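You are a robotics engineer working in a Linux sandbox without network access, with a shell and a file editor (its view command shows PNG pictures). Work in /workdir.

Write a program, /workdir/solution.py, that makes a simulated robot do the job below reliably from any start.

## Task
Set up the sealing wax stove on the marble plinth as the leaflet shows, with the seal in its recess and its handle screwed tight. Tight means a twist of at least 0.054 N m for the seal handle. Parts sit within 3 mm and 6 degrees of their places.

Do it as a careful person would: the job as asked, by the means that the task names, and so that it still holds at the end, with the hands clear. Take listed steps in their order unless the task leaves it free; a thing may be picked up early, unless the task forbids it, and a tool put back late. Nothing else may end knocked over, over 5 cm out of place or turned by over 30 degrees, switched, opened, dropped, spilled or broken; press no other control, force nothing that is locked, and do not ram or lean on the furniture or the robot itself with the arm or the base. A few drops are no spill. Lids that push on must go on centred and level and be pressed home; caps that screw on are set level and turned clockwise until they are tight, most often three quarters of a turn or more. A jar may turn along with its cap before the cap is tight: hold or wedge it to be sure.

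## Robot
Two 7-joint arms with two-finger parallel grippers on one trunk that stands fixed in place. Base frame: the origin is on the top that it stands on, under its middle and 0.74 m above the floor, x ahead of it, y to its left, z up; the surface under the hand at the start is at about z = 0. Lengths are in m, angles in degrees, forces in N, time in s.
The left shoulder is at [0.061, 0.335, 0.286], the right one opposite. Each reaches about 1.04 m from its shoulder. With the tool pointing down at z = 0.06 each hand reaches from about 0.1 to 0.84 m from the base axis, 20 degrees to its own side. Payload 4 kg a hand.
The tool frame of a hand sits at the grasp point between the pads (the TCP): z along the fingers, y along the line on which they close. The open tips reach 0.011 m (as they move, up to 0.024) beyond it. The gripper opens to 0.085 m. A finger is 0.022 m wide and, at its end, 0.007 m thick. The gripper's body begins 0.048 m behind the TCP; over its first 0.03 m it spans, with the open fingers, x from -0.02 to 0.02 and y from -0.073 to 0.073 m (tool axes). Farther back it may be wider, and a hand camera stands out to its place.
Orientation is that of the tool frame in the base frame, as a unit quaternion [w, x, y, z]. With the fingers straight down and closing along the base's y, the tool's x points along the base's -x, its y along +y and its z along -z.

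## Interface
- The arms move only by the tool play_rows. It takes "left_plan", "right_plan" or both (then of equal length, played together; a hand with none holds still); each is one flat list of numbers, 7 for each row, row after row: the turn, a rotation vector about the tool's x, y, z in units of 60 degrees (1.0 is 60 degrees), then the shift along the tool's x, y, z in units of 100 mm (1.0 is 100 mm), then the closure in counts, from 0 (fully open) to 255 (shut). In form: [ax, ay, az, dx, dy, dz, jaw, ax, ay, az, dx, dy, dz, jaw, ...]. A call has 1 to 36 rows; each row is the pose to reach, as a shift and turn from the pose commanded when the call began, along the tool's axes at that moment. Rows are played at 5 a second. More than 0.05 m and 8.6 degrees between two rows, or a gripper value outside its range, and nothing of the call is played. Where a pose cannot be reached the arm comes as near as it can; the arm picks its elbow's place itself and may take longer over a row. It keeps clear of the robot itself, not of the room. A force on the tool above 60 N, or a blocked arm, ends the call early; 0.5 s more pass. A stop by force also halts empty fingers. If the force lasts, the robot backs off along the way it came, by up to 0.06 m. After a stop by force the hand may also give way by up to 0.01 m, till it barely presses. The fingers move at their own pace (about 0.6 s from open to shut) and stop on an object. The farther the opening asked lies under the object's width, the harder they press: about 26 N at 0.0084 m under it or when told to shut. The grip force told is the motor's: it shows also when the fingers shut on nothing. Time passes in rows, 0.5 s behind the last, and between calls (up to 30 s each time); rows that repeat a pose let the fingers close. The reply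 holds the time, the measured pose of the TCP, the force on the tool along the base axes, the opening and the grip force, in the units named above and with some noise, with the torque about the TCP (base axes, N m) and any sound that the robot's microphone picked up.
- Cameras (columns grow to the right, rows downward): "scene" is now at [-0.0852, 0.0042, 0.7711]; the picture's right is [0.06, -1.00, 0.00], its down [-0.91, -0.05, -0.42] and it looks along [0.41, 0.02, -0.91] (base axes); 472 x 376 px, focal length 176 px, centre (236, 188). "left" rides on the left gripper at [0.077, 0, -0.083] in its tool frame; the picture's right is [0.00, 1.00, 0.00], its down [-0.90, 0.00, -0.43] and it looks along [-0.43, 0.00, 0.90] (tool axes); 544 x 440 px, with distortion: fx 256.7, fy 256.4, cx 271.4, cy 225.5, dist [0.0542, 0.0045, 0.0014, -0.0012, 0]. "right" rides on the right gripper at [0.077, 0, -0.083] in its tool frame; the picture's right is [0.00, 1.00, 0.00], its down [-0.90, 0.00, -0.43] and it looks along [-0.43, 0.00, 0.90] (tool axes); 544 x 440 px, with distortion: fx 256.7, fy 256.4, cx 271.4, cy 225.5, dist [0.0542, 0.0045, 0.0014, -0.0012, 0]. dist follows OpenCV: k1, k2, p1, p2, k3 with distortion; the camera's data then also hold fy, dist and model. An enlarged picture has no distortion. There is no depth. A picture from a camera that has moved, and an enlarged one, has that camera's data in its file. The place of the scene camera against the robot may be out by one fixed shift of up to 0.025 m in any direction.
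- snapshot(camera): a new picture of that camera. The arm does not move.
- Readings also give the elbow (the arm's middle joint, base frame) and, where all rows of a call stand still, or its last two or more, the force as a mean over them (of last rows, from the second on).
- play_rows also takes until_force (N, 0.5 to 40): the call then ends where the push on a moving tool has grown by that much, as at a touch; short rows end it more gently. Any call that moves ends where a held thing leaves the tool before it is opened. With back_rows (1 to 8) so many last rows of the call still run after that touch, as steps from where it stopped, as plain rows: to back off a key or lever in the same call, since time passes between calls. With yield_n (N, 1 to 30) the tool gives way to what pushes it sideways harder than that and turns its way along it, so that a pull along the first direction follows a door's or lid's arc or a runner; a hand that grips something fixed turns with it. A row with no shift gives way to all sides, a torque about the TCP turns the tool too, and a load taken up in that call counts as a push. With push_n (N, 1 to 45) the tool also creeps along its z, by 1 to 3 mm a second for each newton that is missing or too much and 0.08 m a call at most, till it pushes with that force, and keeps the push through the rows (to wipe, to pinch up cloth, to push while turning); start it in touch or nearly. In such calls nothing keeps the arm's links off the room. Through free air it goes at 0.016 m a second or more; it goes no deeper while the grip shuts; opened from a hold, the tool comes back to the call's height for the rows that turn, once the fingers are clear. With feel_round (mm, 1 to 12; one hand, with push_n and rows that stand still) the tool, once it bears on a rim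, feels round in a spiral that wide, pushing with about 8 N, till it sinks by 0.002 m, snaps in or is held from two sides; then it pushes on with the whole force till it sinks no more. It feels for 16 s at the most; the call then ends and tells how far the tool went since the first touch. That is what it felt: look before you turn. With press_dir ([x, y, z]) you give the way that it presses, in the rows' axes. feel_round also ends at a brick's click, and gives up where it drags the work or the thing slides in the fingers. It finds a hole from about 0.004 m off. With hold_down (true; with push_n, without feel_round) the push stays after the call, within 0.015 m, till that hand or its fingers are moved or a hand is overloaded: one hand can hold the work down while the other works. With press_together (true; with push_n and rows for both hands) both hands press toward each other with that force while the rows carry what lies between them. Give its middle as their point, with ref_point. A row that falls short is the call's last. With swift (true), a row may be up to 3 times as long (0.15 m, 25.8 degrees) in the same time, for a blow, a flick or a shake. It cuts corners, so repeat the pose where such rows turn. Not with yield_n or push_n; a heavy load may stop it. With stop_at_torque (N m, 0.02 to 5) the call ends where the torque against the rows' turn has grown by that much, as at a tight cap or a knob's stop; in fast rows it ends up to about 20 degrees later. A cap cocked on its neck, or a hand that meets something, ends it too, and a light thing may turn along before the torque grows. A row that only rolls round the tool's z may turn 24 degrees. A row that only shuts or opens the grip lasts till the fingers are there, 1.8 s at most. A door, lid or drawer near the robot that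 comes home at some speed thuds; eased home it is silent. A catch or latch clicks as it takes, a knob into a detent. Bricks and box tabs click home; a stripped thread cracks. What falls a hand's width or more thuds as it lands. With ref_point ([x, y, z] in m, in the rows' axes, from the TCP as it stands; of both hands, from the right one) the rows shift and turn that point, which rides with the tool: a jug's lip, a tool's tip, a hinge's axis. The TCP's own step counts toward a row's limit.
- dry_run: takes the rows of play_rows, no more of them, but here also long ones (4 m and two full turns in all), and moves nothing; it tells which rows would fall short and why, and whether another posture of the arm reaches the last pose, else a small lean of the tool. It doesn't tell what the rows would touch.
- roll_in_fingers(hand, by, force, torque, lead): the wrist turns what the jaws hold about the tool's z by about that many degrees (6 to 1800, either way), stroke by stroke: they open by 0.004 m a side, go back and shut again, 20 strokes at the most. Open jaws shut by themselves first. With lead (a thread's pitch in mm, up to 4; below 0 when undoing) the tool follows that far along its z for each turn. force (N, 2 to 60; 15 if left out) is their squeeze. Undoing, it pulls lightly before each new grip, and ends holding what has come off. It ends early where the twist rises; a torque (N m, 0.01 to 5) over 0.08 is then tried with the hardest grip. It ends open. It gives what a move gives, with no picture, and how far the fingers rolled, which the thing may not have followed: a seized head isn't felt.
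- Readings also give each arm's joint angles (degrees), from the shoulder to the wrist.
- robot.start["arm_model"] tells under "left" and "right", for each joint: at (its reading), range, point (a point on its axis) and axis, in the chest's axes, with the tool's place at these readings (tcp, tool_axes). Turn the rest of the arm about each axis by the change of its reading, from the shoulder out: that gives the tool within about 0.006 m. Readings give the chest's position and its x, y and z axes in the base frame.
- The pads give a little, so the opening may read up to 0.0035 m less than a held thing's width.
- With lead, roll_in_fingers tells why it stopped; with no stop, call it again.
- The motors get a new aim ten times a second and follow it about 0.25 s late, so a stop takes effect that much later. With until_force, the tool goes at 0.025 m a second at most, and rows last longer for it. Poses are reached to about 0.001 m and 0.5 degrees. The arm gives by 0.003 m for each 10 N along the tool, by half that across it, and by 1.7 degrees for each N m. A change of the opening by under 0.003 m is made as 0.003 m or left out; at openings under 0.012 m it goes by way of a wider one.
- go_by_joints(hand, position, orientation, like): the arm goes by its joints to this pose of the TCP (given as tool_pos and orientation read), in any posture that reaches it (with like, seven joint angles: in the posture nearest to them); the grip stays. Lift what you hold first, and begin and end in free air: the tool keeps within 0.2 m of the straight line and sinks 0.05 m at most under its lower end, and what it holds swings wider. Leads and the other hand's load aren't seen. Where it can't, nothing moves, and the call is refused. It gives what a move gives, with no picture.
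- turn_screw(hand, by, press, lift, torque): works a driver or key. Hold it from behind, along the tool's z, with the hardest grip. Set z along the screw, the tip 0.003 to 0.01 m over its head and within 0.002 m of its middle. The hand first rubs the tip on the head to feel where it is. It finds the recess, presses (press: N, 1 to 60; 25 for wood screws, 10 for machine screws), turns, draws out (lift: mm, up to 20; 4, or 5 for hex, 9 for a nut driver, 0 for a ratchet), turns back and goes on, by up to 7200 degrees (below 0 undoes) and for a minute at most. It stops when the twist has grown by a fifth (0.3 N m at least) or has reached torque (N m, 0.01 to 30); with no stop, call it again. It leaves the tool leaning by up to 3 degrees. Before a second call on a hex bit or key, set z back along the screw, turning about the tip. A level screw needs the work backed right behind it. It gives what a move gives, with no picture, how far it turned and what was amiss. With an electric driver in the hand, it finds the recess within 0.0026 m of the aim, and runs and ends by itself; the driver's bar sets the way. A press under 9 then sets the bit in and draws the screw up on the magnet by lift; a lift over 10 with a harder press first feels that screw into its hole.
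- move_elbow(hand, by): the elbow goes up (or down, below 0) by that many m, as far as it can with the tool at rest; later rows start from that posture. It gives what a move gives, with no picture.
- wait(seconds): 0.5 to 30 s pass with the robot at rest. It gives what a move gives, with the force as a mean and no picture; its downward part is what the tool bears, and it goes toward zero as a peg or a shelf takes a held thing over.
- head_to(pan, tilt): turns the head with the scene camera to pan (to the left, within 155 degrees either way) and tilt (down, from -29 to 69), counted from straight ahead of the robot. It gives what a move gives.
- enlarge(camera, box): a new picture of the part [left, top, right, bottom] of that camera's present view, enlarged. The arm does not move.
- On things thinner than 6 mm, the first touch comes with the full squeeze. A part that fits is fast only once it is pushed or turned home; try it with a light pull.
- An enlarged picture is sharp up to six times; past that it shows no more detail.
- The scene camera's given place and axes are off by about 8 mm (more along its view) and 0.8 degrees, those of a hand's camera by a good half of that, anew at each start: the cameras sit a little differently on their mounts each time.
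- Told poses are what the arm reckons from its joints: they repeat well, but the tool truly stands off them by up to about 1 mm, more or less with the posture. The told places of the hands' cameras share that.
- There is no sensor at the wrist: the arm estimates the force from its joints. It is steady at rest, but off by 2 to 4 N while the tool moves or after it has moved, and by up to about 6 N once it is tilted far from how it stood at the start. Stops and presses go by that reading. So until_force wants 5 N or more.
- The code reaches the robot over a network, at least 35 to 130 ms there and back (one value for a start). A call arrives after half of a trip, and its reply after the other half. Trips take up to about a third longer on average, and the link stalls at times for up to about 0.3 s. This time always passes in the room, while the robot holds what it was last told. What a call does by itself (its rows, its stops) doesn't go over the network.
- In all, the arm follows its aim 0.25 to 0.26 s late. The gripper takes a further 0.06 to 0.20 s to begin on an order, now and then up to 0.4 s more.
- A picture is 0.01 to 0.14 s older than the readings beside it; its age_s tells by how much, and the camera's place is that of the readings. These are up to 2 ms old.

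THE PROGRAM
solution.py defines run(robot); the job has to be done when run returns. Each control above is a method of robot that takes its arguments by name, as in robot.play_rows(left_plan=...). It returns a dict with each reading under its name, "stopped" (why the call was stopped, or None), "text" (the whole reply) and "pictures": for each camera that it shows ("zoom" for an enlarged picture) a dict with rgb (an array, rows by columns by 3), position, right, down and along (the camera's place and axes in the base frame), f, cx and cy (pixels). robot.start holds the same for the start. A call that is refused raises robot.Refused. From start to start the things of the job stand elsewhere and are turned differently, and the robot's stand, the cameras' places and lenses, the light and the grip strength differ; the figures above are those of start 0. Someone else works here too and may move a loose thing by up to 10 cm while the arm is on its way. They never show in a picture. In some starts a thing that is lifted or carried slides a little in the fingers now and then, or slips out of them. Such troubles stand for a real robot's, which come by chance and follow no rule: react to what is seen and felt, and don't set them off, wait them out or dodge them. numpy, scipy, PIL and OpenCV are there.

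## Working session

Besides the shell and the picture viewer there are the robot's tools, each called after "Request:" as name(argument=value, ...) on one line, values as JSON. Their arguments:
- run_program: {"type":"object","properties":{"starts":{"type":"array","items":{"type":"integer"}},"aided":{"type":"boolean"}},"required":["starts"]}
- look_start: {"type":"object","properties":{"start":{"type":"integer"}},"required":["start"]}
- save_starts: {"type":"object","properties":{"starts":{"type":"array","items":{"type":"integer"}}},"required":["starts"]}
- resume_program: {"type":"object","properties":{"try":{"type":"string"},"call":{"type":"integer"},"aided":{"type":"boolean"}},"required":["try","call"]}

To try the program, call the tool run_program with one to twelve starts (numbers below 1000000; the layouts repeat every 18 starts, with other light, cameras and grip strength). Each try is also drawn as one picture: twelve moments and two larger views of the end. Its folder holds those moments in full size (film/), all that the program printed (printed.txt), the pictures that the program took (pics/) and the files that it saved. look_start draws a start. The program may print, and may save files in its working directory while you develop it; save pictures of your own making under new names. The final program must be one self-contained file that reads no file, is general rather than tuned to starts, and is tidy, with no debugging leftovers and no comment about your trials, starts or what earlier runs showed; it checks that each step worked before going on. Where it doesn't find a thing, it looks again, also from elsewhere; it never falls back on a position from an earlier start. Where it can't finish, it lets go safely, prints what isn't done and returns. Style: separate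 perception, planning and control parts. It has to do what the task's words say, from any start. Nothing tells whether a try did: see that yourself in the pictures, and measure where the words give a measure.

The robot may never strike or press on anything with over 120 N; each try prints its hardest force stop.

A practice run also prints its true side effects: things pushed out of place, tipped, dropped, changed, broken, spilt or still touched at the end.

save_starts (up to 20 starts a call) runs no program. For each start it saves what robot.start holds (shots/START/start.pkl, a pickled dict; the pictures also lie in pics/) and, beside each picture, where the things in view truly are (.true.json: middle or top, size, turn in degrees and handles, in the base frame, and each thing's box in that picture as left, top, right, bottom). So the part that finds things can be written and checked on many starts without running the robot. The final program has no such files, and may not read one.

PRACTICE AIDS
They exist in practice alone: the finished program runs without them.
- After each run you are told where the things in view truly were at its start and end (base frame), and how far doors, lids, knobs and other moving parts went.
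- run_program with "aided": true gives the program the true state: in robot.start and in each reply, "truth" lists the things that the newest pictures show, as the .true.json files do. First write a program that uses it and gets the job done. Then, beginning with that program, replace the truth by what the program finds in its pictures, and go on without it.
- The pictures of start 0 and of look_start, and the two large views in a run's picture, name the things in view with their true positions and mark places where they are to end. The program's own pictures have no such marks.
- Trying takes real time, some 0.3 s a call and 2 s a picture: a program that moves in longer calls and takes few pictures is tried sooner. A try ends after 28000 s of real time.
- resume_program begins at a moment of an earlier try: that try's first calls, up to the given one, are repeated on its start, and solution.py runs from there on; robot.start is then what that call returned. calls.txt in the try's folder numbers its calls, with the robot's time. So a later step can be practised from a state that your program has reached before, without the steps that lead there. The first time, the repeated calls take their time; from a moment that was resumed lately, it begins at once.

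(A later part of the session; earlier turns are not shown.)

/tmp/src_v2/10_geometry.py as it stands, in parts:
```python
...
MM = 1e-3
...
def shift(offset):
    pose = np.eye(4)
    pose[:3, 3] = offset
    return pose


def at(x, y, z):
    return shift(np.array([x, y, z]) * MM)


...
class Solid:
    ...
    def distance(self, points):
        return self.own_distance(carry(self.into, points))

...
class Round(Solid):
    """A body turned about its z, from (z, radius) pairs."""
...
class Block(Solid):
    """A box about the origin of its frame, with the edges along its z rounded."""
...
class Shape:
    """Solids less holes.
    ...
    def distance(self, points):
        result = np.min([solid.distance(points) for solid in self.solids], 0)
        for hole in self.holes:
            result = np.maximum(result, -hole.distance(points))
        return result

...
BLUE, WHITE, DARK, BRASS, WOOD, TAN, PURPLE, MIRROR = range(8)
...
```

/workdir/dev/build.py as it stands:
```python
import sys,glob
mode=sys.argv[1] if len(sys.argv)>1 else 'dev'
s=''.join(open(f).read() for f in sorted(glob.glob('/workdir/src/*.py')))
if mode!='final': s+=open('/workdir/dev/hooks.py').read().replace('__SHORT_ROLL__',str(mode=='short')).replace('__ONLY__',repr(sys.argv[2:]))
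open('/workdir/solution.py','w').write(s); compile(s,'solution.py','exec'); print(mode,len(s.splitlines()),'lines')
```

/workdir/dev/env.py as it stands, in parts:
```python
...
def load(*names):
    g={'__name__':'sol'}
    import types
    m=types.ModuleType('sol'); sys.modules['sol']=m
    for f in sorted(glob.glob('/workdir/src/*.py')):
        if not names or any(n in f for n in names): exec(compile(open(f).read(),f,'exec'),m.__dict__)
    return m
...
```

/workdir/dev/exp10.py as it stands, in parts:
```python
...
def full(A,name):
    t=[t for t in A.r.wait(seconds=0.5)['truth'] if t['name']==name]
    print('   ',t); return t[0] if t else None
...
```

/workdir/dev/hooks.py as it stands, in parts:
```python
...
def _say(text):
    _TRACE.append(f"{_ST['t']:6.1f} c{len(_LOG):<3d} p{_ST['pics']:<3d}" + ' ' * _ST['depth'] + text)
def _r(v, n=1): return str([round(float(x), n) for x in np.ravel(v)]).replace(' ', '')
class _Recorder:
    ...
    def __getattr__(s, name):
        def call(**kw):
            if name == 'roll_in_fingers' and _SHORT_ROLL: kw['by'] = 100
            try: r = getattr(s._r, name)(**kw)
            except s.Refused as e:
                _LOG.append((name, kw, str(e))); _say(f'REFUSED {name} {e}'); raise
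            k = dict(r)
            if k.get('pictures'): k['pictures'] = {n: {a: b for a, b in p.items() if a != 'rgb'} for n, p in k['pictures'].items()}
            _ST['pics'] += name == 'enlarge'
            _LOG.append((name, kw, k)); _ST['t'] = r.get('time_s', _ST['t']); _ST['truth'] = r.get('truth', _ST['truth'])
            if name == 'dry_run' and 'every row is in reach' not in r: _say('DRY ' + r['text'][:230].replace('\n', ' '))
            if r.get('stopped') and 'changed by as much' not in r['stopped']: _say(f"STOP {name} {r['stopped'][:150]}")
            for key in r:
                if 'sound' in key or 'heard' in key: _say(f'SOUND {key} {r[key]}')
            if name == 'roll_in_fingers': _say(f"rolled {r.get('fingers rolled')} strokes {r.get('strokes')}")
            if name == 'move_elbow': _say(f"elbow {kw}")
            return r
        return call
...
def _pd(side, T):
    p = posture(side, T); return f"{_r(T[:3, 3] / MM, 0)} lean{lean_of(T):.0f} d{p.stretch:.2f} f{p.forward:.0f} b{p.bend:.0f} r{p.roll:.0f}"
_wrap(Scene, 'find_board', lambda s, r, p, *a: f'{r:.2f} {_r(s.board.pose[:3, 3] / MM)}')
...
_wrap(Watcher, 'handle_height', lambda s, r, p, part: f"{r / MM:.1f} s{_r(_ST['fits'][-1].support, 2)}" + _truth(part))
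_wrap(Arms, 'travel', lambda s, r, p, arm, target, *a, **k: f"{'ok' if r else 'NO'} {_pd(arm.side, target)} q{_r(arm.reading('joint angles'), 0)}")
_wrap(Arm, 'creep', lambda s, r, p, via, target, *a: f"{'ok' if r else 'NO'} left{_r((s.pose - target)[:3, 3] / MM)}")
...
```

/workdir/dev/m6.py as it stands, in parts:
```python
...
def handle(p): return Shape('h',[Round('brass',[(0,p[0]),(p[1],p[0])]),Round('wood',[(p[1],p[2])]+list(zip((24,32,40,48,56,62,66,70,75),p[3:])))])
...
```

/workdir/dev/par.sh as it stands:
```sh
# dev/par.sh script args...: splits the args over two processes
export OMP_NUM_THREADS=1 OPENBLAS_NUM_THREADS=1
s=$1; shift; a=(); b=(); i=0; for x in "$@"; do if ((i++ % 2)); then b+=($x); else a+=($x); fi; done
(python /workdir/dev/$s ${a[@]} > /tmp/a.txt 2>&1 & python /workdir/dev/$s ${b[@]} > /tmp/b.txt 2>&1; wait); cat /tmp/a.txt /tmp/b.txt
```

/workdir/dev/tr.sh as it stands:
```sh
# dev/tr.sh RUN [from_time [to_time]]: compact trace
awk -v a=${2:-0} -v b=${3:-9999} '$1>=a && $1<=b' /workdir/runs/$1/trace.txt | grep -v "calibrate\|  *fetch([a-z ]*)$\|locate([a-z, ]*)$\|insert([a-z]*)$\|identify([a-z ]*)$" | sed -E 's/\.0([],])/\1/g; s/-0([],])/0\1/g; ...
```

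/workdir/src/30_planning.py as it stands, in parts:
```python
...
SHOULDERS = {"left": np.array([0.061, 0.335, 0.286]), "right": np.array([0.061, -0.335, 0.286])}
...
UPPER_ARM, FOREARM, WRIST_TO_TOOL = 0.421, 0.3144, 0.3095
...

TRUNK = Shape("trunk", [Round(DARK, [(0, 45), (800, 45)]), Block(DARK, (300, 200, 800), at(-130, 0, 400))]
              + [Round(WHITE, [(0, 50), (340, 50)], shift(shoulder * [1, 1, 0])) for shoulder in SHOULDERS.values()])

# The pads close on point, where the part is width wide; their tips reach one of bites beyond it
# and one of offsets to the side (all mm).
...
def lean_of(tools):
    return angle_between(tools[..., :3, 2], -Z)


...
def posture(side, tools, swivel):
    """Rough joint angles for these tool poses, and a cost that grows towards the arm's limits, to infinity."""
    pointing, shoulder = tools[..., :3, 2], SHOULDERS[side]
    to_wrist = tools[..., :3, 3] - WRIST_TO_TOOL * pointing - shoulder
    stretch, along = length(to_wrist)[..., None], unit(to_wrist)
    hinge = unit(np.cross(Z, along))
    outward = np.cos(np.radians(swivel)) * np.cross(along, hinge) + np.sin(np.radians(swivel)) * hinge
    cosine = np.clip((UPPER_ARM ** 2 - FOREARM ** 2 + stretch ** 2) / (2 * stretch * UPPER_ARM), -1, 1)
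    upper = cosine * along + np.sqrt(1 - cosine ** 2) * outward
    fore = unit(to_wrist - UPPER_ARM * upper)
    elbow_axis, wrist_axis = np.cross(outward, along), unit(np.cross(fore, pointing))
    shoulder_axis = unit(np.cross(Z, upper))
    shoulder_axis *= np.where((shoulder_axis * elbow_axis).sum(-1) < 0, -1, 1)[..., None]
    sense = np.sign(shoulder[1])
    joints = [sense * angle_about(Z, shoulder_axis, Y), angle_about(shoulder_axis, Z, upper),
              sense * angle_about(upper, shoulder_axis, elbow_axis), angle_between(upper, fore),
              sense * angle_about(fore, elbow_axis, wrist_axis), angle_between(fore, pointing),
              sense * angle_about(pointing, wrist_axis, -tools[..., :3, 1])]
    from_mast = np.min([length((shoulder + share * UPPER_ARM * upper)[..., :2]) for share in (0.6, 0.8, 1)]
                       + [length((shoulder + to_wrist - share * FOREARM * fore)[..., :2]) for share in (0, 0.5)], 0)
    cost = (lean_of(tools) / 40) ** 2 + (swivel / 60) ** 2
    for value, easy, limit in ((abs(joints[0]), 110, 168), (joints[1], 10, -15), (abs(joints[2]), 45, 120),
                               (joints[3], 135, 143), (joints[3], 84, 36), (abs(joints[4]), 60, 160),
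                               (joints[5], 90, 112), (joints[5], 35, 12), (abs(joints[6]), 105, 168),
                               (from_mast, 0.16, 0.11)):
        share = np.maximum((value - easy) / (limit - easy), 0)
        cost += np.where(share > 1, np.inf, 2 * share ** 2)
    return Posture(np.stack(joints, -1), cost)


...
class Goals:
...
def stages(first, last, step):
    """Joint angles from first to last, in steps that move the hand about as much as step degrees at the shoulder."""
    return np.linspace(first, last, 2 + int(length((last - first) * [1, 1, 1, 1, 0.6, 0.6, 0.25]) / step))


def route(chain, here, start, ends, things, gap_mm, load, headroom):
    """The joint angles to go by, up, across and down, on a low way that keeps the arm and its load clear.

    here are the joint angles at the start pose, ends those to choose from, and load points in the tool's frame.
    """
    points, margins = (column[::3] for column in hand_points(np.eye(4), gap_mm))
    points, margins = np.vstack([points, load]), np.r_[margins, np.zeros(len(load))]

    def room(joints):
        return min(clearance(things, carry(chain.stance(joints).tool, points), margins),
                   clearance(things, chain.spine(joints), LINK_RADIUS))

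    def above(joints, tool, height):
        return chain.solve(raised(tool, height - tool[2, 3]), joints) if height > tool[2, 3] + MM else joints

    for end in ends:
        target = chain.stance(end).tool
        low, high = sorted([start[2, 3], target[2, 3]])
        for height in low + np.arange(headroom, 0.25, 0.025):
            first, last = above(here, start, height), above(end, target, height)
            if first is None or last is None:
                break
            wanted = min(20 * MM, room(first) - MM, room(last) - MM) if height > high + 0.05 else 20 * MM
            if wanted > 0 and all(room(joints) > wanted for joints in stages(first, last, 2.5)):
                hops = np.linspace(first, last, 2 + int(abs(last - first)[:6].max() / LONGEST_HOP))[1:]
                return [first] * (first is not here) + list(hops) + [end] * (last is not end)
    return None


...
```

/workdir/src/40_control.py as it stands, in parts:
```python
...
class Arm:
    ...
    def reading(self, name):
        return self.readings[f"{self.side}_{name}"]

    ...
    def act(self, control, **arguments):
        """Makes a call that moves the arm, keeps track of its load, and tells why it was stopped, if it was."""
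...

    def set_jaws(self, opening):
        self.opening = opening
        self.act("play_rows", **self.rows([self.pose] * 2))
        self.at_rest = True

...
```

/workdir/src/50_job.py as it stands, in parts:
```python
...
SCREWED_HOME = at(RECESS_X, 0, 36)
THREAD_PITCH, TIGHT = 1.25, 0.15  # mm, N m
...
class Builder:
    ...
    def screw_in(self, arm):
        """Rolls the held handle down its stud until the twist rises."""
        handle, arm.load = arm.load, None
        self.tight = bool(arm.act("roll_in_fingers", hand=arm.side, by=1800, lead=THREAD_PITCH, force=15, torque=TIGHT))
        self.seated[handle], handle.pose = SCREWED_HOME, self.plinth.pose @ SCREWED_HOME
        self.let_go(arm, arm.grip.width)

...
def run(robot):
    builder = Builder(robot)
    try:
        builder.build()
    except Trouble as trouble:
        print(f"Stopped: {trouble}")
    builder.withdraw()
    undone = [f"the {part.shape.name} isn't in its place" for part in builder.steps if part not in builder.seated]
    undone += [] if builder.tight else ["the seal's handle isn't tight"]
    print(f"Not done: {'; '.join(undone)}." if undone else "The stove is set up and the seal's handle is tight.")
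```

View /workdir/start0/pics/000_scene.png

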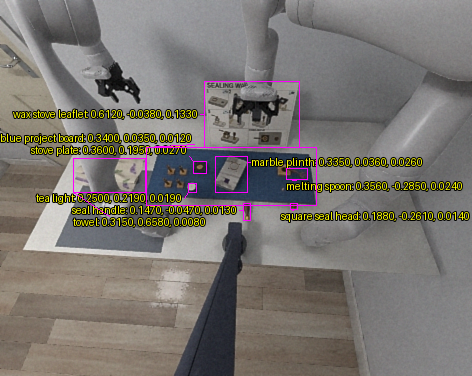

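```bash
cd /workdir && python - <<'E'
p='src/30_planning.py'; s=open(p).read()
a=s.index('TRUNK = Shape('); b=s.index('# The pads close on point')
s=s[:a]+'''MAST = Shape("mast", [Round(DARK, [(0, 45), (800, 45)]), Block(DARK, (300, 200, 800), at(-130, 0, 400))])
TRUNK = Shape("trunk", MAST.solids + [Round(WHITE, [(0, 50), (340, 50)], shift(shoulder * [1, 1, 0]))
                                      for shoulder in SHOULDERS.values()])

'''+s[b:]
a=s.index('    from_mast = np.min('); b=s.index('    cost = (lean_of(tools) / 40)')
s=s[:a]+'''    elbow = shoulder + UPPER_ARM * upper
    from_mast = MAST.distance(np.array([elbow - 0.12 * upper, elbow, elbow + 0.15 * fore, elbow + 0.3 * fore])).min(0)
'''+s[b:]
s=s.replace("(from_mast, 0.16, 0.11))","(from_mast, 0.12, 0.07))")
open(p,'w').write(s)
E
bash dev/par.sh t8.py 5 12 3 11 | cut -c1-220
```

```text
5
    light seat t0>0 l w38 l0[56,39,0,106,0,35,28] l0[56,49,0,77,0,54,2] c[0.  0.2] ['1h4s z0.22', '1h3s z0.11', '1h2s z0.10'] 3.0s
   l head seat t0>0 l w24 l10[75,55,0,72,-11,48,-117] l10[59,48,0,82,-10,56,-54] c[0.3 1.1] ['1h4s z0.22', '3h11s z0.22', '3h6s z0.15'] 0.4s
   handle stage t84>84 l w29 l20[73,52,-1,83,-17,59,-40] l20[65,42,0,106,8,51,13] c[0. 0.] ['1h1s z0.10', '1h4s z0.08'] 1.3s
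   handle stage t84>0 r w29 l40[75,60,0,75,14,83,16] l44[12,53,-33,103,-15,53,130] c[0.1 0. ] ['2h7s z0.22', '3h9s z0.18', '3h8s z0.14'] 1.3s
   total 132 llllllrllrr
3
    light seat t0>0 l w38 l0[44,46,0,90,0,44,19] l0[58,48,0,80,0,52,31] c[0.  0.2] ['1h4s z0.22', '1h3s z0.11', '1h1s z0.10'] 2.3s
   handle stage t85>0 r w29 l40[-56,64,-55,133,41,53,114] l45[32,47,0,106,-47,61,-28] c[0.1 0. ] ['2h7s z0.22', '1h4s z0.08', '4h12s z0.18'] 1.4s
   total 107 llllllrlrr
12
    light seat t0>0 l w38 l0[-2,41,-38,118,44,36,-3] l0[66,49,0,77,0,54,-2] c[0.  0.2] ['1h4s z0.22', '1h3s z0.11', '3h6s z0.11'] 2.6s
   spoon  seat t9>0 r w12 l10[-42,36,-43,141,62,36,-15] l19[23,20,0,129,-18,47,-28] c[0.1 0. ] ['3h8s z0.22', '1h4s z0.11', '4h9s z0.16'] 0.0s
   l head seat t2>0 r w24 l10[40,38,-40,134,48,35,-45] l11[13,33,0,117,-9,40,-25] c[0.  1.1] ['2h5s z0.15', '3h7s z0.18'] 1.1s
   handle stage t83>84 l w19 l20[74,53,-1,82,-24,33,-115] l19[29,42,-9,106,-24,33,-74] c[0.4 0.2] ['1h4s z0.22', '3h9s z0.19', 'NOWAY'] 1.7s
   handle stage t84>0 l w29 l30[69,54,1,80,25,66,-142] l54[18,52,0,104,-63,62,-26] c[0.3 0. ] ['3h6s z0.13', '4h9s z0.14'] 1.2s
   total 129 llllllrrllr
11
    light seat t0>0 r w38 l0[51,48,0,85,0,47,15] l0[59,38,0,101,0,40,31] c[0.  0.2] ['1h4s z0.22', '1h2s z0.11', '1h2s z0.10'] 1.9s
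   spoon  seat t10>0 r w12 l10[14,38,1,110,11,39,53] l19[54,31,-2,108,-22,27,-128] c[0.1 0. ] ['2h6s z0.22', '1h4s z0.11', '2h11s z0.15'] 0.0s
   l head stage t127>90 l w24 l10[61,47,-34,104,49,47,52] l27[22,61,-29,72,0,60,107] c[0.2 0.1] ['2h7s z0.22', '4h10s z0.28', '3h5s z0.15'] 1.2s
   l head stage t90>15 l w24 l30[69,54,2,80,34,58,58] l45[8,60,-31,93,-32,38,119] c[0.  0.1] ['3h5s z0.13', '3h6s z0.17'] 0.8s
   handle stage t85>0 r w29 l30[62,40,3,122,25,44,19] l55[-36,68,-55,123,7,41,115] c[0.1 0. ] ['2h7s z0.22', '2h8s z0.15', '4h9s z0.16'] 1.6s
   total 139 rrllllrlllrr
```

```bash
cd /workdir && python - <<'E'
p='src/30_planning.py'; s=open(p).read()
a=s.index("            wanted = min(20 * MM, room(first)"); b=s.index("                hops = np.linspace")
s=s[:a]+'''            across = stages(first, last, 2.5)
            wanted, gain = np.full(len(across), 20 * MM), (4 * np.arange(len(across)) - 1) * MM
            if height > high + 0.05:  # rising doesn't help, so less room must do near the two ends
                wanted = np.min([wanted, room(first) + gain, max(room(last), 4 * MM) + gain[::-1]], 0)
            if all(room(joints) > least for joints, least in zip(across, wanted)):
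'''+s[b:]
open(p,'w').write(s)
E
bash dev/par.sh t8.py 12 10 | cut -c1-220
```

```text
12
    light seat t0>0 l w38 l0[-2,41,-38,118,44,36,-3] l0[66,49,0,77,0,54,-2] c[0.  0.2] ['1h4s z0.22', '1h3s z0.11', '3h6s z0.11'] 2.4s
   spoon  seat t9>0 r w12 l10[-42,36,-43,141,62,36,-15] l19[23,20,0,129,-18,47,-28] c[0.1 0. ] ['3h8s z0.22', '1h4s z0.11', '4h9s z0.16'] 0.0s
   l head seat t2>0 r w24 l10[40,38,-40,134,48,35,-45] l11[13,33,0,117,-9,40,-25] c[0.  1.1] ['2h5s z0.15', '3h7s z0.18'] 1.0s
   handle stage t83>84 l w19 l20[74,53,-1,82,-24,33,-115] l19[34,42,-2,106,-32,35,-67] c[0.4 0.2] ['1h4s z0.22', '3h9s z0.19', '3h5s z0.15'] 1.7s
   handle stage t84>0 l w29 l30[69,54,1,80,25,66,-142] l54[18,52,0,104,-63,62,-26] c[0.3 0. ] ['3h6s z0.13', '4h9s z0.14'] 1.3s
   total 135 llllllrrllr
10
    light seat t0>0 l w38 l0[27,35,0,118,0,27,36] l0[60,45,0,85,0,49,5] c[0.  0.2] ['1h4s z0.22', '1h4s z0.11', '1h2s z0.10'] 2.5s
   l head seat t0>0 l w24 l10[64,61,-28,63,36,55,-45] l10[58,49,0,79,9,44,-44] c[0.  1.1] ['2h6s z0.22', '4h10s z0.25', '3h4s z0.11'] 0.5s
   handle stage t96>84 l w29 l18[74,61,-1,60,-20,55,-38] l27[50,45,0,103,-16,57,15] c[0.6 0.3] ['3h4s z0.15', '3h6s z0.18'] 1.2s
   handle stage t84>0 r w29 l30[63,52,-31,100,46,69,8] l54[-2,70,-55,99,5,58,114] c[0.1 0. ] ['2h6s z0.22', '3h8s z0.17', '3h8s z0.16'] 1.2s
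   total 128 llllllrllrr
```

```bash
cd /workdir && python - <<'E'
p='src/50_job.py'; s=open(p).read()
old=s[s.index('        self.tight = bool(arm.act("roll_in_fingers"'):s.index('        self.seated[handle], handle.pose = SCREWED_HOME')]
s=s.replace(old,'        self.tight = arm.roll_till_tight(THREAD_PITCH, TIGHT)\n')
s=s.replace('''    undone = [f"the {part.shape.name} isn't in its place" for part in builder.steps if part not in builder.seated]
''','''    loose = dict.fromkeys(part.shape.name for part in builder.steps if part not in builder.seated)
    undone = [f"a {name} isn't in its place" for name in loose]
''')
open(p,'w').write(s)
p='src/40_control.py'; s=open(p).read()
s=s.replace('''    def set_jaws(self, opening):''','''    def roll_till_tight(self, pitch, torque):
        """Screws what is between the fingers down its thread; tells whether the twist rose to the torque."""
        for _ in range(3):
            if stopped := self.act("roll_in_fingers", hand=self.side, by=1800, lead=pitch, force=15, torque=torque):
                return "twist" in stopped
        return False

    def set_jaws(self, opening):''')
open(p,'w').write(s)
p='dev/hooks.py'; s=open(p).read()
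s=s.replace('''            if name == 'move_elbow': _say(f"elbow {kw}")
''','''            if name == 'go_by_joints':
                off = np.array(r[kw['hand'] + '_joint angles']) - kw['like']
                if abs(off).max() > 4: _say(f'POSTURE off {_r(off, 0)}')
''')
s=s.replace('''    p = posture(side, T); return f"{_r(T[:3, 3] / MM, 0)} lean{lean_of(T):.0f} d{p.stretch:.2f} f{p.forward:.0f} b{p.bend:.0f} r{p.roll:.0f}"''','''    return f"{_r(T[:3, 3] / MM, 0)} lean{lean_of(T):.0f}"''')
s=s.replace(''' q{_r(arm.reading('joint angles'), 0)}")''',''' j{_r(arm.joints, 0)}")''')
open(p,'w').write(s)
E
python dev/build.py short
```

```text
short 1828 lines
```

Request:
run_program(starts=[12,14,33], aided=true)

```text
start 12: the program ran to its end; ended at 496 s after 287 calls; force stops 0; side effects: none; picture: runs/016_start12/film.png
truly, at the start (base frame, m): marble plinth middle [0.327, -0.201, 0.026], turned -19.0 degrees; tea light middle [0.403, 0.172, 0.019], turned -167.0 degrees; brass pillar middle [0.26, 0.235, 0.046], turned -90.0 degrees; brass pillar middle [0.26, 0.175, 0.046], turned -90.0 degrees; brass pillar middle [0.33, 0.235, 0.046], turned -90.0 degrees; brass pillar middle [0.33, 0.175, 0.046], turned -90.0 degrees; stove plate middle [0.36, 0.095, 0.027], turned -90.0 degrees; melting spoon middle [0.283, -0.397, 0.019], turned 41.0 degrees; square seal head middle [0.162, -0.113, 0.014], turned 75.0 degrees; seal handle middle [0.129, -0.331, 0.013], turned -20.0 degrees; wax stove leaflet middle [0.595, -0.065, 0.133], turned -90.0 degrees; blue project board middle [0.34, -0.065, 0.012], turned -90.0 degrees; towel middle [0.315, 0.558, 0.008], its own corners [[0.434, 0.708, 0.003], [0.252, 0.722, 0.001], [0.238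, 0.407, 0.001], [0.368, 0.401, 0.001]], 44% lying open
truly, at the end (base frame, m): marble plinth middle [0.327, -0.201, 0.026], turned -19.0 degrees; tea light middle [0.294, -0.191, 0.043], turned 162.0 degrees; brass pillar middle [0.281, -0.163, 0.059], turned -63.0 degrees; brass pillar middle [0.268, -0.203, 0.059], turned -64.0 degrees; brass pillar middle [0.307, -0.216, 0.059], turned -79.0 degrees; brass pillar middle [0.321, -0.177, 0.059], turned -78.0 degrees; stove plate middle [0.294, -0.19, 0.087], turned 161.0 degrees; melting spoon middle [0.26, -0.18, 0.094], turned -15.0 degrees; square seal head middle [0.376, -0.217, 0.043], turned 71.0 degrees; seal handle middle [0.376, -0.217, 0.088], turned 133.0 degrees; towel middle [0.315, 0.558, 0.008], its own corners [[0.434, 0.708, 0.003], [0.252, 0.722, 0.001], [0.238, 0.407, 0.001], [0.368, 0.401, 0.001]], 44% lying open
Not done: the seal's handle isn't tight.

start 14: the program ran to its end; ended at 1514 s after 844 calls; force stops 0; side effects: none; picture: runs/016_start14/film.png
truly, at the start (base frame, m): marble plinth middle [0.298, 0.004, 0.026], turned 91.0 degrees; tea light middle [0.213, 0.257, 0.019], turned -114.0 degrees; brass pillar middle [0.26, 0.335, 0.046], turned -90.0 degrees; brass pillar middle [0.26, 0.275, 0.046], turned -90.0 degrees; brass pillar middle [0.33, 0.335, 0.046], turned -90.0 degrees; brass pillar middle [0.33, 0.275, 0.046], turned -90.0 degrees; stove plate middle [0.36, 0.195, 0.027], turned -90.0 degrees; melting spoon middle [0.483, -0.219, 0.015], turned 167.0 degrees; square seal head middle [0.214, -0.275, 0.025], turned 131.0 degrees; seal handle middle [0.173, -0.23, 0.018], turned -121.0 degrees; blue project board middle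 [0.34, 0.035, 0.012], turned -90.0 degrees; wax stove leaflet middle [0.595, 0.047, 0.133], turned -91.0 degrees; towel middle [0.315, 0.658, 0.008], its own corners [[0.434, 0.808, 0.003], [0.252, 0.822, 0.001], [0.238, 0.507, 0.001], [0.367, 0.502, 0.001]], 44% lying open
truly, at the end (base frame, m): marble plinth middle [0.298, 0.004, 0.026], turned 91.0 degrees; tea light middle [0.298, -0.032, 0.043], turned -117.0 degrees; brass pillar middle [0.278, -0.052, 0.059], turned -75.0 degrees; brass pillar middle [0.32, -0.01, 0.059], turned -90.0 degrees; brass pillar middle [0.278, -0.01, 0.059], turned -90.0 degrees; stove plate middle [0.298, -0.032, 0.087], turned -89.0 degrees; melting spoon middle [0.299, -0.067, 0.094], turned 91.0 degrees; square seal head middle [0.114, -0.488, 0.014], turned 29.0 degrees; seal handle middle [0.173, -0.23, 0.018], turned -121.0 degrees; towel middle [0.315, 0.658, 0.008], its own corners [[0.434, 0.808, 0.003], [0.252, 0.822, 0.001], [0.238, 0.507, 0.001], [0.367, 0.502, 0.001]], 44% lying open
pillar: it is no longer in the fingers
plate: it is no longer in the fingers
plate: the left hand fell short of its aim (stopped (left hand): the held thing left the tool; the commanded pose is now the measured one)
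spoon: it is no longer in the fingers
seal head: it is no longer in the fingers
seal head: the seal head isn't to be seen
seal head: the seal head isn't to be seen
seal head: the seal head isn't to be seen
seal head: the seal head isn't to be seen
seal head: the seal head isn't to be seen
seal head: the seal head isn't to be seen
seal head: the seal head isn't to be seen
seal head: the seal head isn't to be seen
seal head: the seal head isn't to be seen
seal head: the seal head isn't to be seen
seal head: the seal head isn't to be seen
seal head: the seal head isn't to be seen
seal head: the seal head isn't to be seen
Stopped: the seal head won't go into its seat
Not done: a seal head isn't in its place; a seal handle isn't in its place; the seal's handle isn't tight.

start 33: the program ran to its end; ended at 270 s after 206 calls; force stops 0; side effects: none; picture: runs/016_start33/film.png
truly, at the start (base frame, m): marble plinth middle [0.275, -0.066, 0.026], turned 162.0 degrees; tea light middle [0.429, -0.022, 0.019], turned -85.0 degrees; brass pillar middle [0.26, 0.235, 0.046], turned -90.0 degrees; brass pillar middle [0.26, 0.175, 0.046], turned -90.0 degrees; brass pillar middle [0.33, 0.235, 0.046], turned -90.0 degrees; brass pillar middle [0.33, 0.175, 0.046], turned -90.0 degrees; stove plate middle [0.36, 0.095, 0.027], turned -90.0 degrees; melting spoon middle [0.47, -0.371, 0.015], turned 149.0 degrees; square seal head middle [0.162, -0.298, 0.011], turned -176.0 degrees; seal handle middle [0.155, -0.349, 0.013], turned 131.0 degrees; blue project board middle [0.34, -0.065, 0.012], turned -90.0 degrees; wax stove leaflet middle [0.605, -0.06, 0.133], turned -92.0 degrees
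truly, at the end (base frame, m): marble plinth middle [0.275, -0.066, 0.026], turned 162.0 degrees; tea light middle [0.308, -0.077, 0.043], turned -110.0 degrees; brass pillar middle [0.322, -0.104, 0.059], turned 176.0 degrees; brass pillar middle [0.335, -0.063, 0.059], turned -64.0 degrees; brass pillar middle [0.295, -0.051, 0.059], turned -94.0 degrees; brass pillar middle [0.281, -0.09, 0.059], turned -84.0 degrees; stove plate middle [0.309, -0.077, 0.087], turned -109.0 degrees; melting spoon middle [0.47, -0.371, 0.015], turned 150.0 degrees; square seal head middle [0.162, -0.298, 0.011], turned -176.0 degrees; seal handle middle [0.155, -0.349, 0.013], turned 131.0 degrees; towel middle [0.315, 0.558, 0.008], its own corners [[0.434, 0.708, 0.003], [0.252, 0.722, 0.001], [0.238, 0.407, 0.001], [0.368, 0.401, 0.001]], 44% lying open
pillar: it is no longer where it was
spoon: no hand can get at it
spoon: no hand can get at it
spoon: no hand can get at it
spoon: no hand can get at it
spoon: no hand can get at it
spoon: no hand can get at it
spoon: no hand can get at it
spoon: no hand can get at it
spoon: no hand can get at it
spoon: no hand can get at it
spoon: no hand can get at it
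spoon: no hand can get at it
spoon: no hand can get at it
spoon: no hand can get at it
Stopped: the spoon won't go into its seat
Not done: a spoon isn't in its place; a seal head isn't in its place; a seal handle isn't in its place; the seal's handle isn't tight.
```

```bash
cd /workdir; bash dev/tr.sh 016_start12 | grep "NO\|TROUBLE\|POSTURE\|STOP\|SOUND\|REFUSED\|rolled\|install\|END\|set_down" | cut -c1-200; echo; bash dev/tr.sh 016_start33 | grep "NO\|TROUBLE\|POSTURE\|STOP\|SOUND\|REFUSED\|rolled\|install\|END" | cut -c1-200 | head -40
```

```text
 20.4 c16 p12 install(tea light)
 69.2 c38 p17 install(pillar)
 98.8 c59 p22 install(pillar)
 127.8 c79 p27 install(pillar)
 154.8 c99 p32 install(pillar)
 183.6 c119 p37 install(plate)
 210.9 c139 p42 install(spoon)
 250.8 c164 p47 install(head)
 283.1 c185 p52 install(handle)
 310.2 c196 p54 set_down(left)
 340.5 c216 p58 set_down(left)
 392.3 c246 p64 rolled 100.0 strokes 2
 399.9 c247 p64 rolled 100.0 strokes 2
 407.6 c248 p64 rolled 100.0 strokes 2
 428.1 c258 p66 is_seated(handle) NO s[0.45,0.46] d[-0.1,-1,3.8] r[1,0,0] err[0,0.1,-0.9] tilt 1/0
 456.4 c274 p70 rolled 100.0 strokes 2
 464.1 c275 p70 rolled 100.0 strokes 2
 472.3 c276 p70 rolled 100.0 strokes 2
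 495.7 c287 p73 END cpu 53

 20.8 c20 p15 install(tea light)
 68.0 c40 p20 install(pillar)
 95.9 c61 p25 install(pillar)
 125.1 c81 p30 install(pillar)
 129.6 c86 p33 accept(pillar) NO s[0.35] d[-13.2,16.2,-20.4] r[77.4,-40.2,104.9] err[-11.2,16.4,-20.7] tilt 73/0
 129.6 c86 p33 accept(pillar) NO s[0.39] d[-11.6,17.2,-20.4] r[74.6,-43,100.1] err[-9.6,17.4,-20.6] tilt 73/0
 129.6 c86 p33 locate(left,pillar) TROUBLE it is no longer where it was
 165.3 c111 p40 install(pillar)
 192.1 c131 p45 install(plate)
 216.7 c151 p50 install(spoon)
 216.7 c151 p50 fetch(spoon) TROUBLE no hand can get at it
 227.4 c157 p52 fetch(spoon) TROUBLE no hand can get at it
 230.6 c161 p54 fetch(spoon) TROUBLE no hand can get at it
 233.7 c165 p56 fetch(spoon) TROUBLE no hand can get at it
 237.1 c169 p58 fetch(spoon) TROUBLE no hand can get at it
 240.4 c173 p60 fetch(spoon) TROUBLE no hand can get at it
 243.6 c177 p62 fetch(spoon) TROUBLE no hand can get at it
 246.9 c181 p64 fetch(spoon) TROUBLE no hand can get at it
 250.1 c185 p66 fetch(spoon) TROUBLE no hand can get at it
 253.3 c189 p68 fetch(spoon) TROUBLE no hand can get at it
 256.6 c193 p70 fetch(spoon) TROUBLE no hand can get at it
 259.8 c197 p72 fetch(spoon) TROUBLE no hand can get at it
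 262.9 c201 p74 fetch(spoon) TROUBLE no hand can get at it
 266.1 c205 p76 fetch(spoon) TROUBLE no hand can get at it
 266.1 c205 p76 install(spoon) TROUBLE the spoon won't go into its seat
 270.1 c206 p76 END cpu 53
```

```bash
cd /workdir && bash dev/tr.sh 016_start14 0 620| grep "NO\|TROUBLE\|POSTURE\|STOP\|SOUND\|REFUSED\|rolled\|install\|END\|set_down\|search" | cut -c1-200 | head -60
```

```text
 18.6 c18 p14 install(tea light)
 72.1 c41 p20 install(pillar)
 86.1 c49 p22 STOP play_rows stopped in row 2 (right hand): the held thing left the tool; the commanded pose is now the measured one
 86.1 c49 p22 search(pillar)
 94.5 c52 p22 POSTURE off [4,0,5,0,-1,0,1]
 129.8 c78 p29 install(pillar)
 157.9 c98 p34 install(pillar)
 185.0 c118 p39 install(pillar)
 213.2 c138 p44 install(plate)
 223.3 c145 p46 search(plate)
 223.9 c146 p46 STOP go_by_joints stopped (left hand): the held thing left the tool; the commanded pose is now the measured one
 223.9 c146 p46 POSTURE off [-6,29,0,9,-11,-17,12]
 223.9 c146 p46 travel(left) TROUBLE the left hand fell short of its aim (stopped (left hand): the held thing left the tool; the commanded pose is now the measured one)
 223.9 c146 p46 search(plate)
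 254.3 c170 p53 install(spoon)
 273.7 c179 p55 set_down(right)
 307.7 c198 p59 STOP play_rows stopped in row 2 (right hand): the held thing left the tool; the commanded pose is now the measured one
 307.7 c198 p59 search(spoon)
 369.2 c230 p67 is_seated(spoon) NO s[0.67,0.69] d[-1.3,0,-2.7] r[5.3,0.6,-0.4] err[-0.9,0,-2.2] tilt 5/5
 391.4 c249 p72 install(head)
 418.1 c261 p74 STOP go_by_joints stopped (left hand): the held thing left the tool; the commanded pose is now the measured one
 418.1 c261 p74 travel(left) TROUBLE it is no longer in the fingers
 418.1 c261 p74 search(head)
 443.0 c275 p78 accept(head) NO s[0] [269.9,-88.7,27.6] err[155.9,399.3,13.6] tilt 65/0
 455.1 c278 p78 POSTURE off [-17,1,-17,0,0,0,0]
 488.7 c302 p86 accept(head) NO s[0.2] [146.6,-225.1,13.5] err[32.6,262.9,-0.5] tilt 0/0
 504.2 c308 p87 search(head) TROUBLE the head isn't to be seen
 504.2 c308 p87 search(head)
 523.7 c319 p91 accept(head) NO s[0] [270.7,-88.4,27.6] err[156.7,399.6,13.6] tilt 65/0
 536.5 c322 p91 POSTURE off [-21,0,-21,0,0,0,0]
 585.0 c351 p99 search(head) TROUBLE the head isn't to be seen
 585.0 c351 p99 search(head)
 591.8 c352 p99 POSTURE off [4,0,5,0,-1,0,1]
 604.9 c362 p103 accept(head) NO s[0] [270.1,-87.6,27.6] err[156.1,400.4,13.6] tilt 65/0
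 614.2 c364 p103 POSTURE off [-5,0,-6,0,1,0,-1]
 617.2 c365 p103 POSTURE off [-23,0,-23,-1,0,0,0]
```

```bash
cd /workdir && cat > dev/calls.py <<'E'
import pickle,numpy as np,sys
start,log=pickle.load(open(f'/workdir/runs/{sys.argv[1]}/log.pkl','rb')); a,b=int(sys.argv[2]),int(sys.argv[3]); st=dict(start); t=0
for i,(n,kw,r) in enumerate(log,1):
    if isinstance(r,str): print(i,n,'REFUSED',r); continue
    side=kw.get('hand') or kw.get('camera') or ('left' if 'left_plan' in kw else 'right'); q0=np.array(st[side+'_joint angles']); st.update(r); q=np.array(st[side+'_joint angles'])
    if a<=i<=b:
        extra=f"rows{len(kw[side+'_plan'])//7} "+('uf ' if 'until_force' in kw else '') if n=='play_rows' else ''
        print(f"{i} {n[:8]} {side[0]} dt{st['time_s']-t:.1f} {extra}dq{abs(q-q0).max():.0f}@{abs(q-q0).argmax()+1} p{(np.array(st[side+'_tool_pos'])*1000).round().astype(int).tolist()} g{st[side+'_finger_gap']*1000:.1f} F{st[side+'_ft_force']} gf{st[side+'_grip_force']}",(r['stopped'] or '')[:70],r.get('heard',''))
    t=st['time_s']
E
python dev/calls.py 016_start12 16 80
```

```text
16 enlarge r dt0.0 dq0@1 p[387, -210, 357] g85.1 F[-2.0, 0.2, 0.5] gf0.1  
17 go_by_jo r dt19.5 dq60@1 p[300, -580, 220] g85.1 F[-1.5, 0.6, -0.1] gf0.1  
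18 play_row l dt1.4 rows2 dq0@1 p[386, 160, 357] g47.4 F[-0.4, -0.2, 1.1] gf0.0  
19 go_by_jo l dt3.0 dq45@6 p[402, 171, 113] g47.4 F[0.5, 0.2, 0.1] gf0.2  
20 play_row l dt1.0 rows2 dq0@5 p[403, 171, 114] g47.4 F[0.5, 0.2, 0.0] gf0.1  
21 enlarge l dt0.0 dq0@1 p[403, 171, 114] g47.4 F[0.5, 0.2, 0.0] gf0.1  
22 play_row l dt5.6 rows8 uf dq11@6 p[402, 172, 43] g47.4 F[-1.1, 0.4, -0.1] gf0.1  
23 play_row l dt1.1 rows2 dq0@4 p[402, 172, 43] g36.8 F[-1.1, 0.3, -0.1] gf20.0  
24 enlarge l dt0.0 dq0@1 p[402, 172, 43] g36.8 F[-1.1, 0.3, -0.1] gf20.0  
25 play_row l dt1.2 rows2 dq7@6 p[403, 171, 88] g36.8 F[0.6, 0.5, -0.1] gf20.1  
26 go_by_jo l dt1.2 dq4@6 p[403, 172, 113] g36.8 F[0.1, -1.0, -0.3] gf19.9  
27 go_by_jo l dt3.9 dq72@1 p[295, -190, 112] g36.8 F[0.2, 1.0, 0.9] gf19.8  
28 go_by_jo l dt0.8 dq1@6 p[295, -190, 102] g36.8 F[0.5, -0.5, 0.0] gf19.5  
29 play_row l dt0.9 rows2 dq0@4 p[295, -190, 102] g36.8 F[0.5, -0.7, 0.0] gf19.8  
30 enlarge l dt0.0 dq0@1 p[295, -190, 102] g36.8 F[0.5, -0.7, 0.0] gf19.8  
31 play_row l dt2.2 rows5 uf dq3@6 p[293, -189, 79] g36.8 F[-0.6, -0.1, 0.6] gf19.4  
32 play_row l dt0.9 rows2 dq0@6 p[293, -189, 78] g36.8 F[-1.0, -0.2, 0.7] gf19.5  
33 enlarge l dt0.0 dq0@1 p[293, -189, 78] g36.8 F[-1.0, -0.2, 0.7] gf19.5  
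34 play_row l dt2.6 rows9 uf dq2@6 p[293, -191, 67] g36.8 F[0.1, 1.0, 6.1] gf20.0  
35 play_row l dt1.6 rows2 dq0@6 p[293, -190, 67] g46.7 F[0.7, 1.5, 1.2] gf0.0  
36 play_row l dt1.0 rows2 dq8@6 p[293, -190, 134] g46.7 F[0.3, 0.5, 0.3] gf0.1  
37 play_row l dt0.9 rows2 dq0@6 p[293, -190, 135] g46.7 F[0.4, 0.5, 1.2] gf0.1  
38 enlarge l dt0.0 dq0@1 p[293, -190, 135] g46.7 F[0.4, 0.5, 1.2] gf0.1  
39 play_row l dt2.3 rows2 dq0@6 p[293, -190, 134] g20.8 F[0.4, 0.6, 1.2] gf0.0  
40 go_by_jo l dt3.3 dq51@4 p[277, 176, 142] g20.8 F[0.4, -0.6, 0.8] gf0.1  
41 play_row l dt1.0 rows2 dq0@1 p[277, 176, 142] g20.8 F[0.4, -0.5, 0.5] gf0.1  
42 enlarge l dt0.0 dq0@1 p[277, 176, 142] g20.8 F[0.4, -0.5, 0.5] gf0.1  
43 play_row l dt4.5 rows8 uf dq16@6 p[261, 175, 73] g20.8 F[-0.3, -0.3, 2.6] gf0.0  
44 play_row l dt1.2 rows2 dq0@1 p[261, 175, 73] g12.2 F[-0.2, -0.5, 3.0] gf19.5  
45 enlarge l dt0.0 dq0@1 p[261, 175, 73] g12.2 F[-0.2, -0.5, 3.0] gf19.5  
46 play_row l dt1.0 rows2 dq10@6 p[261, 176, 118] g12.2 F[0.1, -1.1, 0.7] gf19.6  
47 go_by_jo l dt1.2 dq6@6 p[261, 176, 143] g12.2 F[0.2, 0.7, -0.2] gf20.0  
48 go_by_jo l dt3.8 dq57@7 p[268, -202, 143] g12.2 F[0.4, 0.1, 0.8] gf20.1  
49 go_by_jo l dt0.8 dq3@6 p[268, -202, 121] g12.2 F[1.2, 0.1, 0.5] gf19.6  
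50 play_row l dt1.0 rows2 dq0@3 p[268, -202, 121] g12.2 F[1.3, 0.1, 0.5] gf19.7  
51 enlarge l dt0.0 dq0@1 p[268, -202, 121] g12.2 F[1.3, 0.1, 0.5] gf19.7  
52 play_row l dt1.9 rows4 uf dq2@6 p[268, -202, 102] g12.2 F[0.7, 0.1, -0.1] gf19.6  
53 play_row l dt1.0 rows2 dq0@1 p[268, -202, 102] g12.2 F[0.7, 0.2, -0.1] gf19.6  
54 enlarge l dt0.0 dq0@1 p[268, -202, 102] g12.2 F[0.7, 0.2, -0.1] gf19.6  
55 play_row l dt3.0 rows11 uf dq2@6 p[268, -203, 86] g12.2 F[1.2, 1.5, 5.9] gf19.8  
56 play_row l dt1.6 rows2 dq0@6 p[268, -203, 86] g20.8 F[1.7, 0.1, 0.9] gf0.0  
57 play_row l dt1.1 rows2 dq9@6 p[280, -197, 152] g20.8 F[0.3, 0.0, 0.1] gf0.1  
58 play_row l dt0.9 rows2 dq0@4 p[279, -197, 151] g20.8 F[0.3, 0.0, 0.1] gf0.1  
59 enlarge l dt0.0 dq0@1 p[279, -197, 151] g20.8 F[0.3, 0.0, 0.1] gf0.1  
60 go_by_jo l dt5.2 dq67@7 p[277, 236, 142] g20.8 F[1.1, 0.4, 1.5] gf0.0  
61 play_row l dt1.0 rows2 dq0@6 p[277, 235, 142] g20.8 F[1.1, 0.4, 1.4] gf0.1  
62 enlarge l dt0.0 dq0@1 p[277, 235, 142] g20.8 F[1.1, 0.4, 1.4] gf0.1  
63 play_row l dt4.6 rows9 uf dq17@6 p[261, 234, 72] g20.8 F[1.6, 0.6, 0.7] gf0.0  
64 play_row l dt1.1 rows2 dq0@6 p[261, 234, 73] g11.5 F[2.3, 0.6, 2.3] gf19.6  
65 enlarge l dt0.0 dq0@1 p[261, 234, 73] g11.5 F[2.3, 0.6, 2.3] gf19.6  
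66 play_row l dt1.1 rows2 dq11@6 p[261, 234, 118] g11.5 F[0.9, -0.9, -0.1] gf19.6  
67 go_by_jo l dt1.1 dq6@6 p[261, 234, 142] g11.5 F[0.5, -0.3, -0.5] gf20.1  
68 go_by_jo l dt3.7 dq59@7 p[283, -163, 142] g11.5 F[0.4, 1.0, 0.9] gf20.2  
69 go_by_jo l dt0.9 dq3@6 p[282, -163, 120] g11.5 F[0.4, 0.1, 0.5] gf19.4  
70 play_row l dt0.9 rows2 dq0@2 p[282, -163, 121] g11.5 F[0.6, 0.4, 0.6] gf20.0  
71 enlarge l dt0.0 dq0@1 p[282, -163, 121] g11.5 F[0.6, 0.4, 0.6] gf20.0  
72 play_row l dt2.0 rows4 uf dq2@2 p[282, -162, 102] g11.5 F[1.5, -0.5, 0.9] gf19.3  
73 play_row l dt1.0 rows2 dq0@1 p[282, -162, 102] g11.5 F[1.6, -0.5, 0.9] gf20.2  
74 enlarge l dt0.0 dq0@1 p[282, -162, 102] g11.5 F[1.6, -0.5, 0.9] gf20.2  
75 play_row l dt3.0 rows11 uf dq3@6 p[282, -163, 86] g11.5 F[0.0, 2.3, 6.8] gf19.9  
76 play_row l dt1.6 rows2 dq0@2 p[282, -163, 86] g20.8 F[0.5, 0.8, 1.4] gf0.1  
77 play_row l dt0.9 rows2 dq9@6 p[294, -160, 153] g20.8 F[-0.1, -1.0, 0.2] gf0.1  
78 play_row l dt0.9 rows2 dq0@6 p[294, -160, 152] g20.8 F[-0.2, -1.1, 0.3] gf0.0  
79 enlarge l dt0.0 dq0@1 p[294, -160, 152] g20.8 F[-0.2, -1.1, 0.3] gf0.0  
80 go_by_jo l dt3.8 dq42@4 p[345, 183, 141] g20.8 F[0.3, -1.3, 0.6] gf0.1  
```

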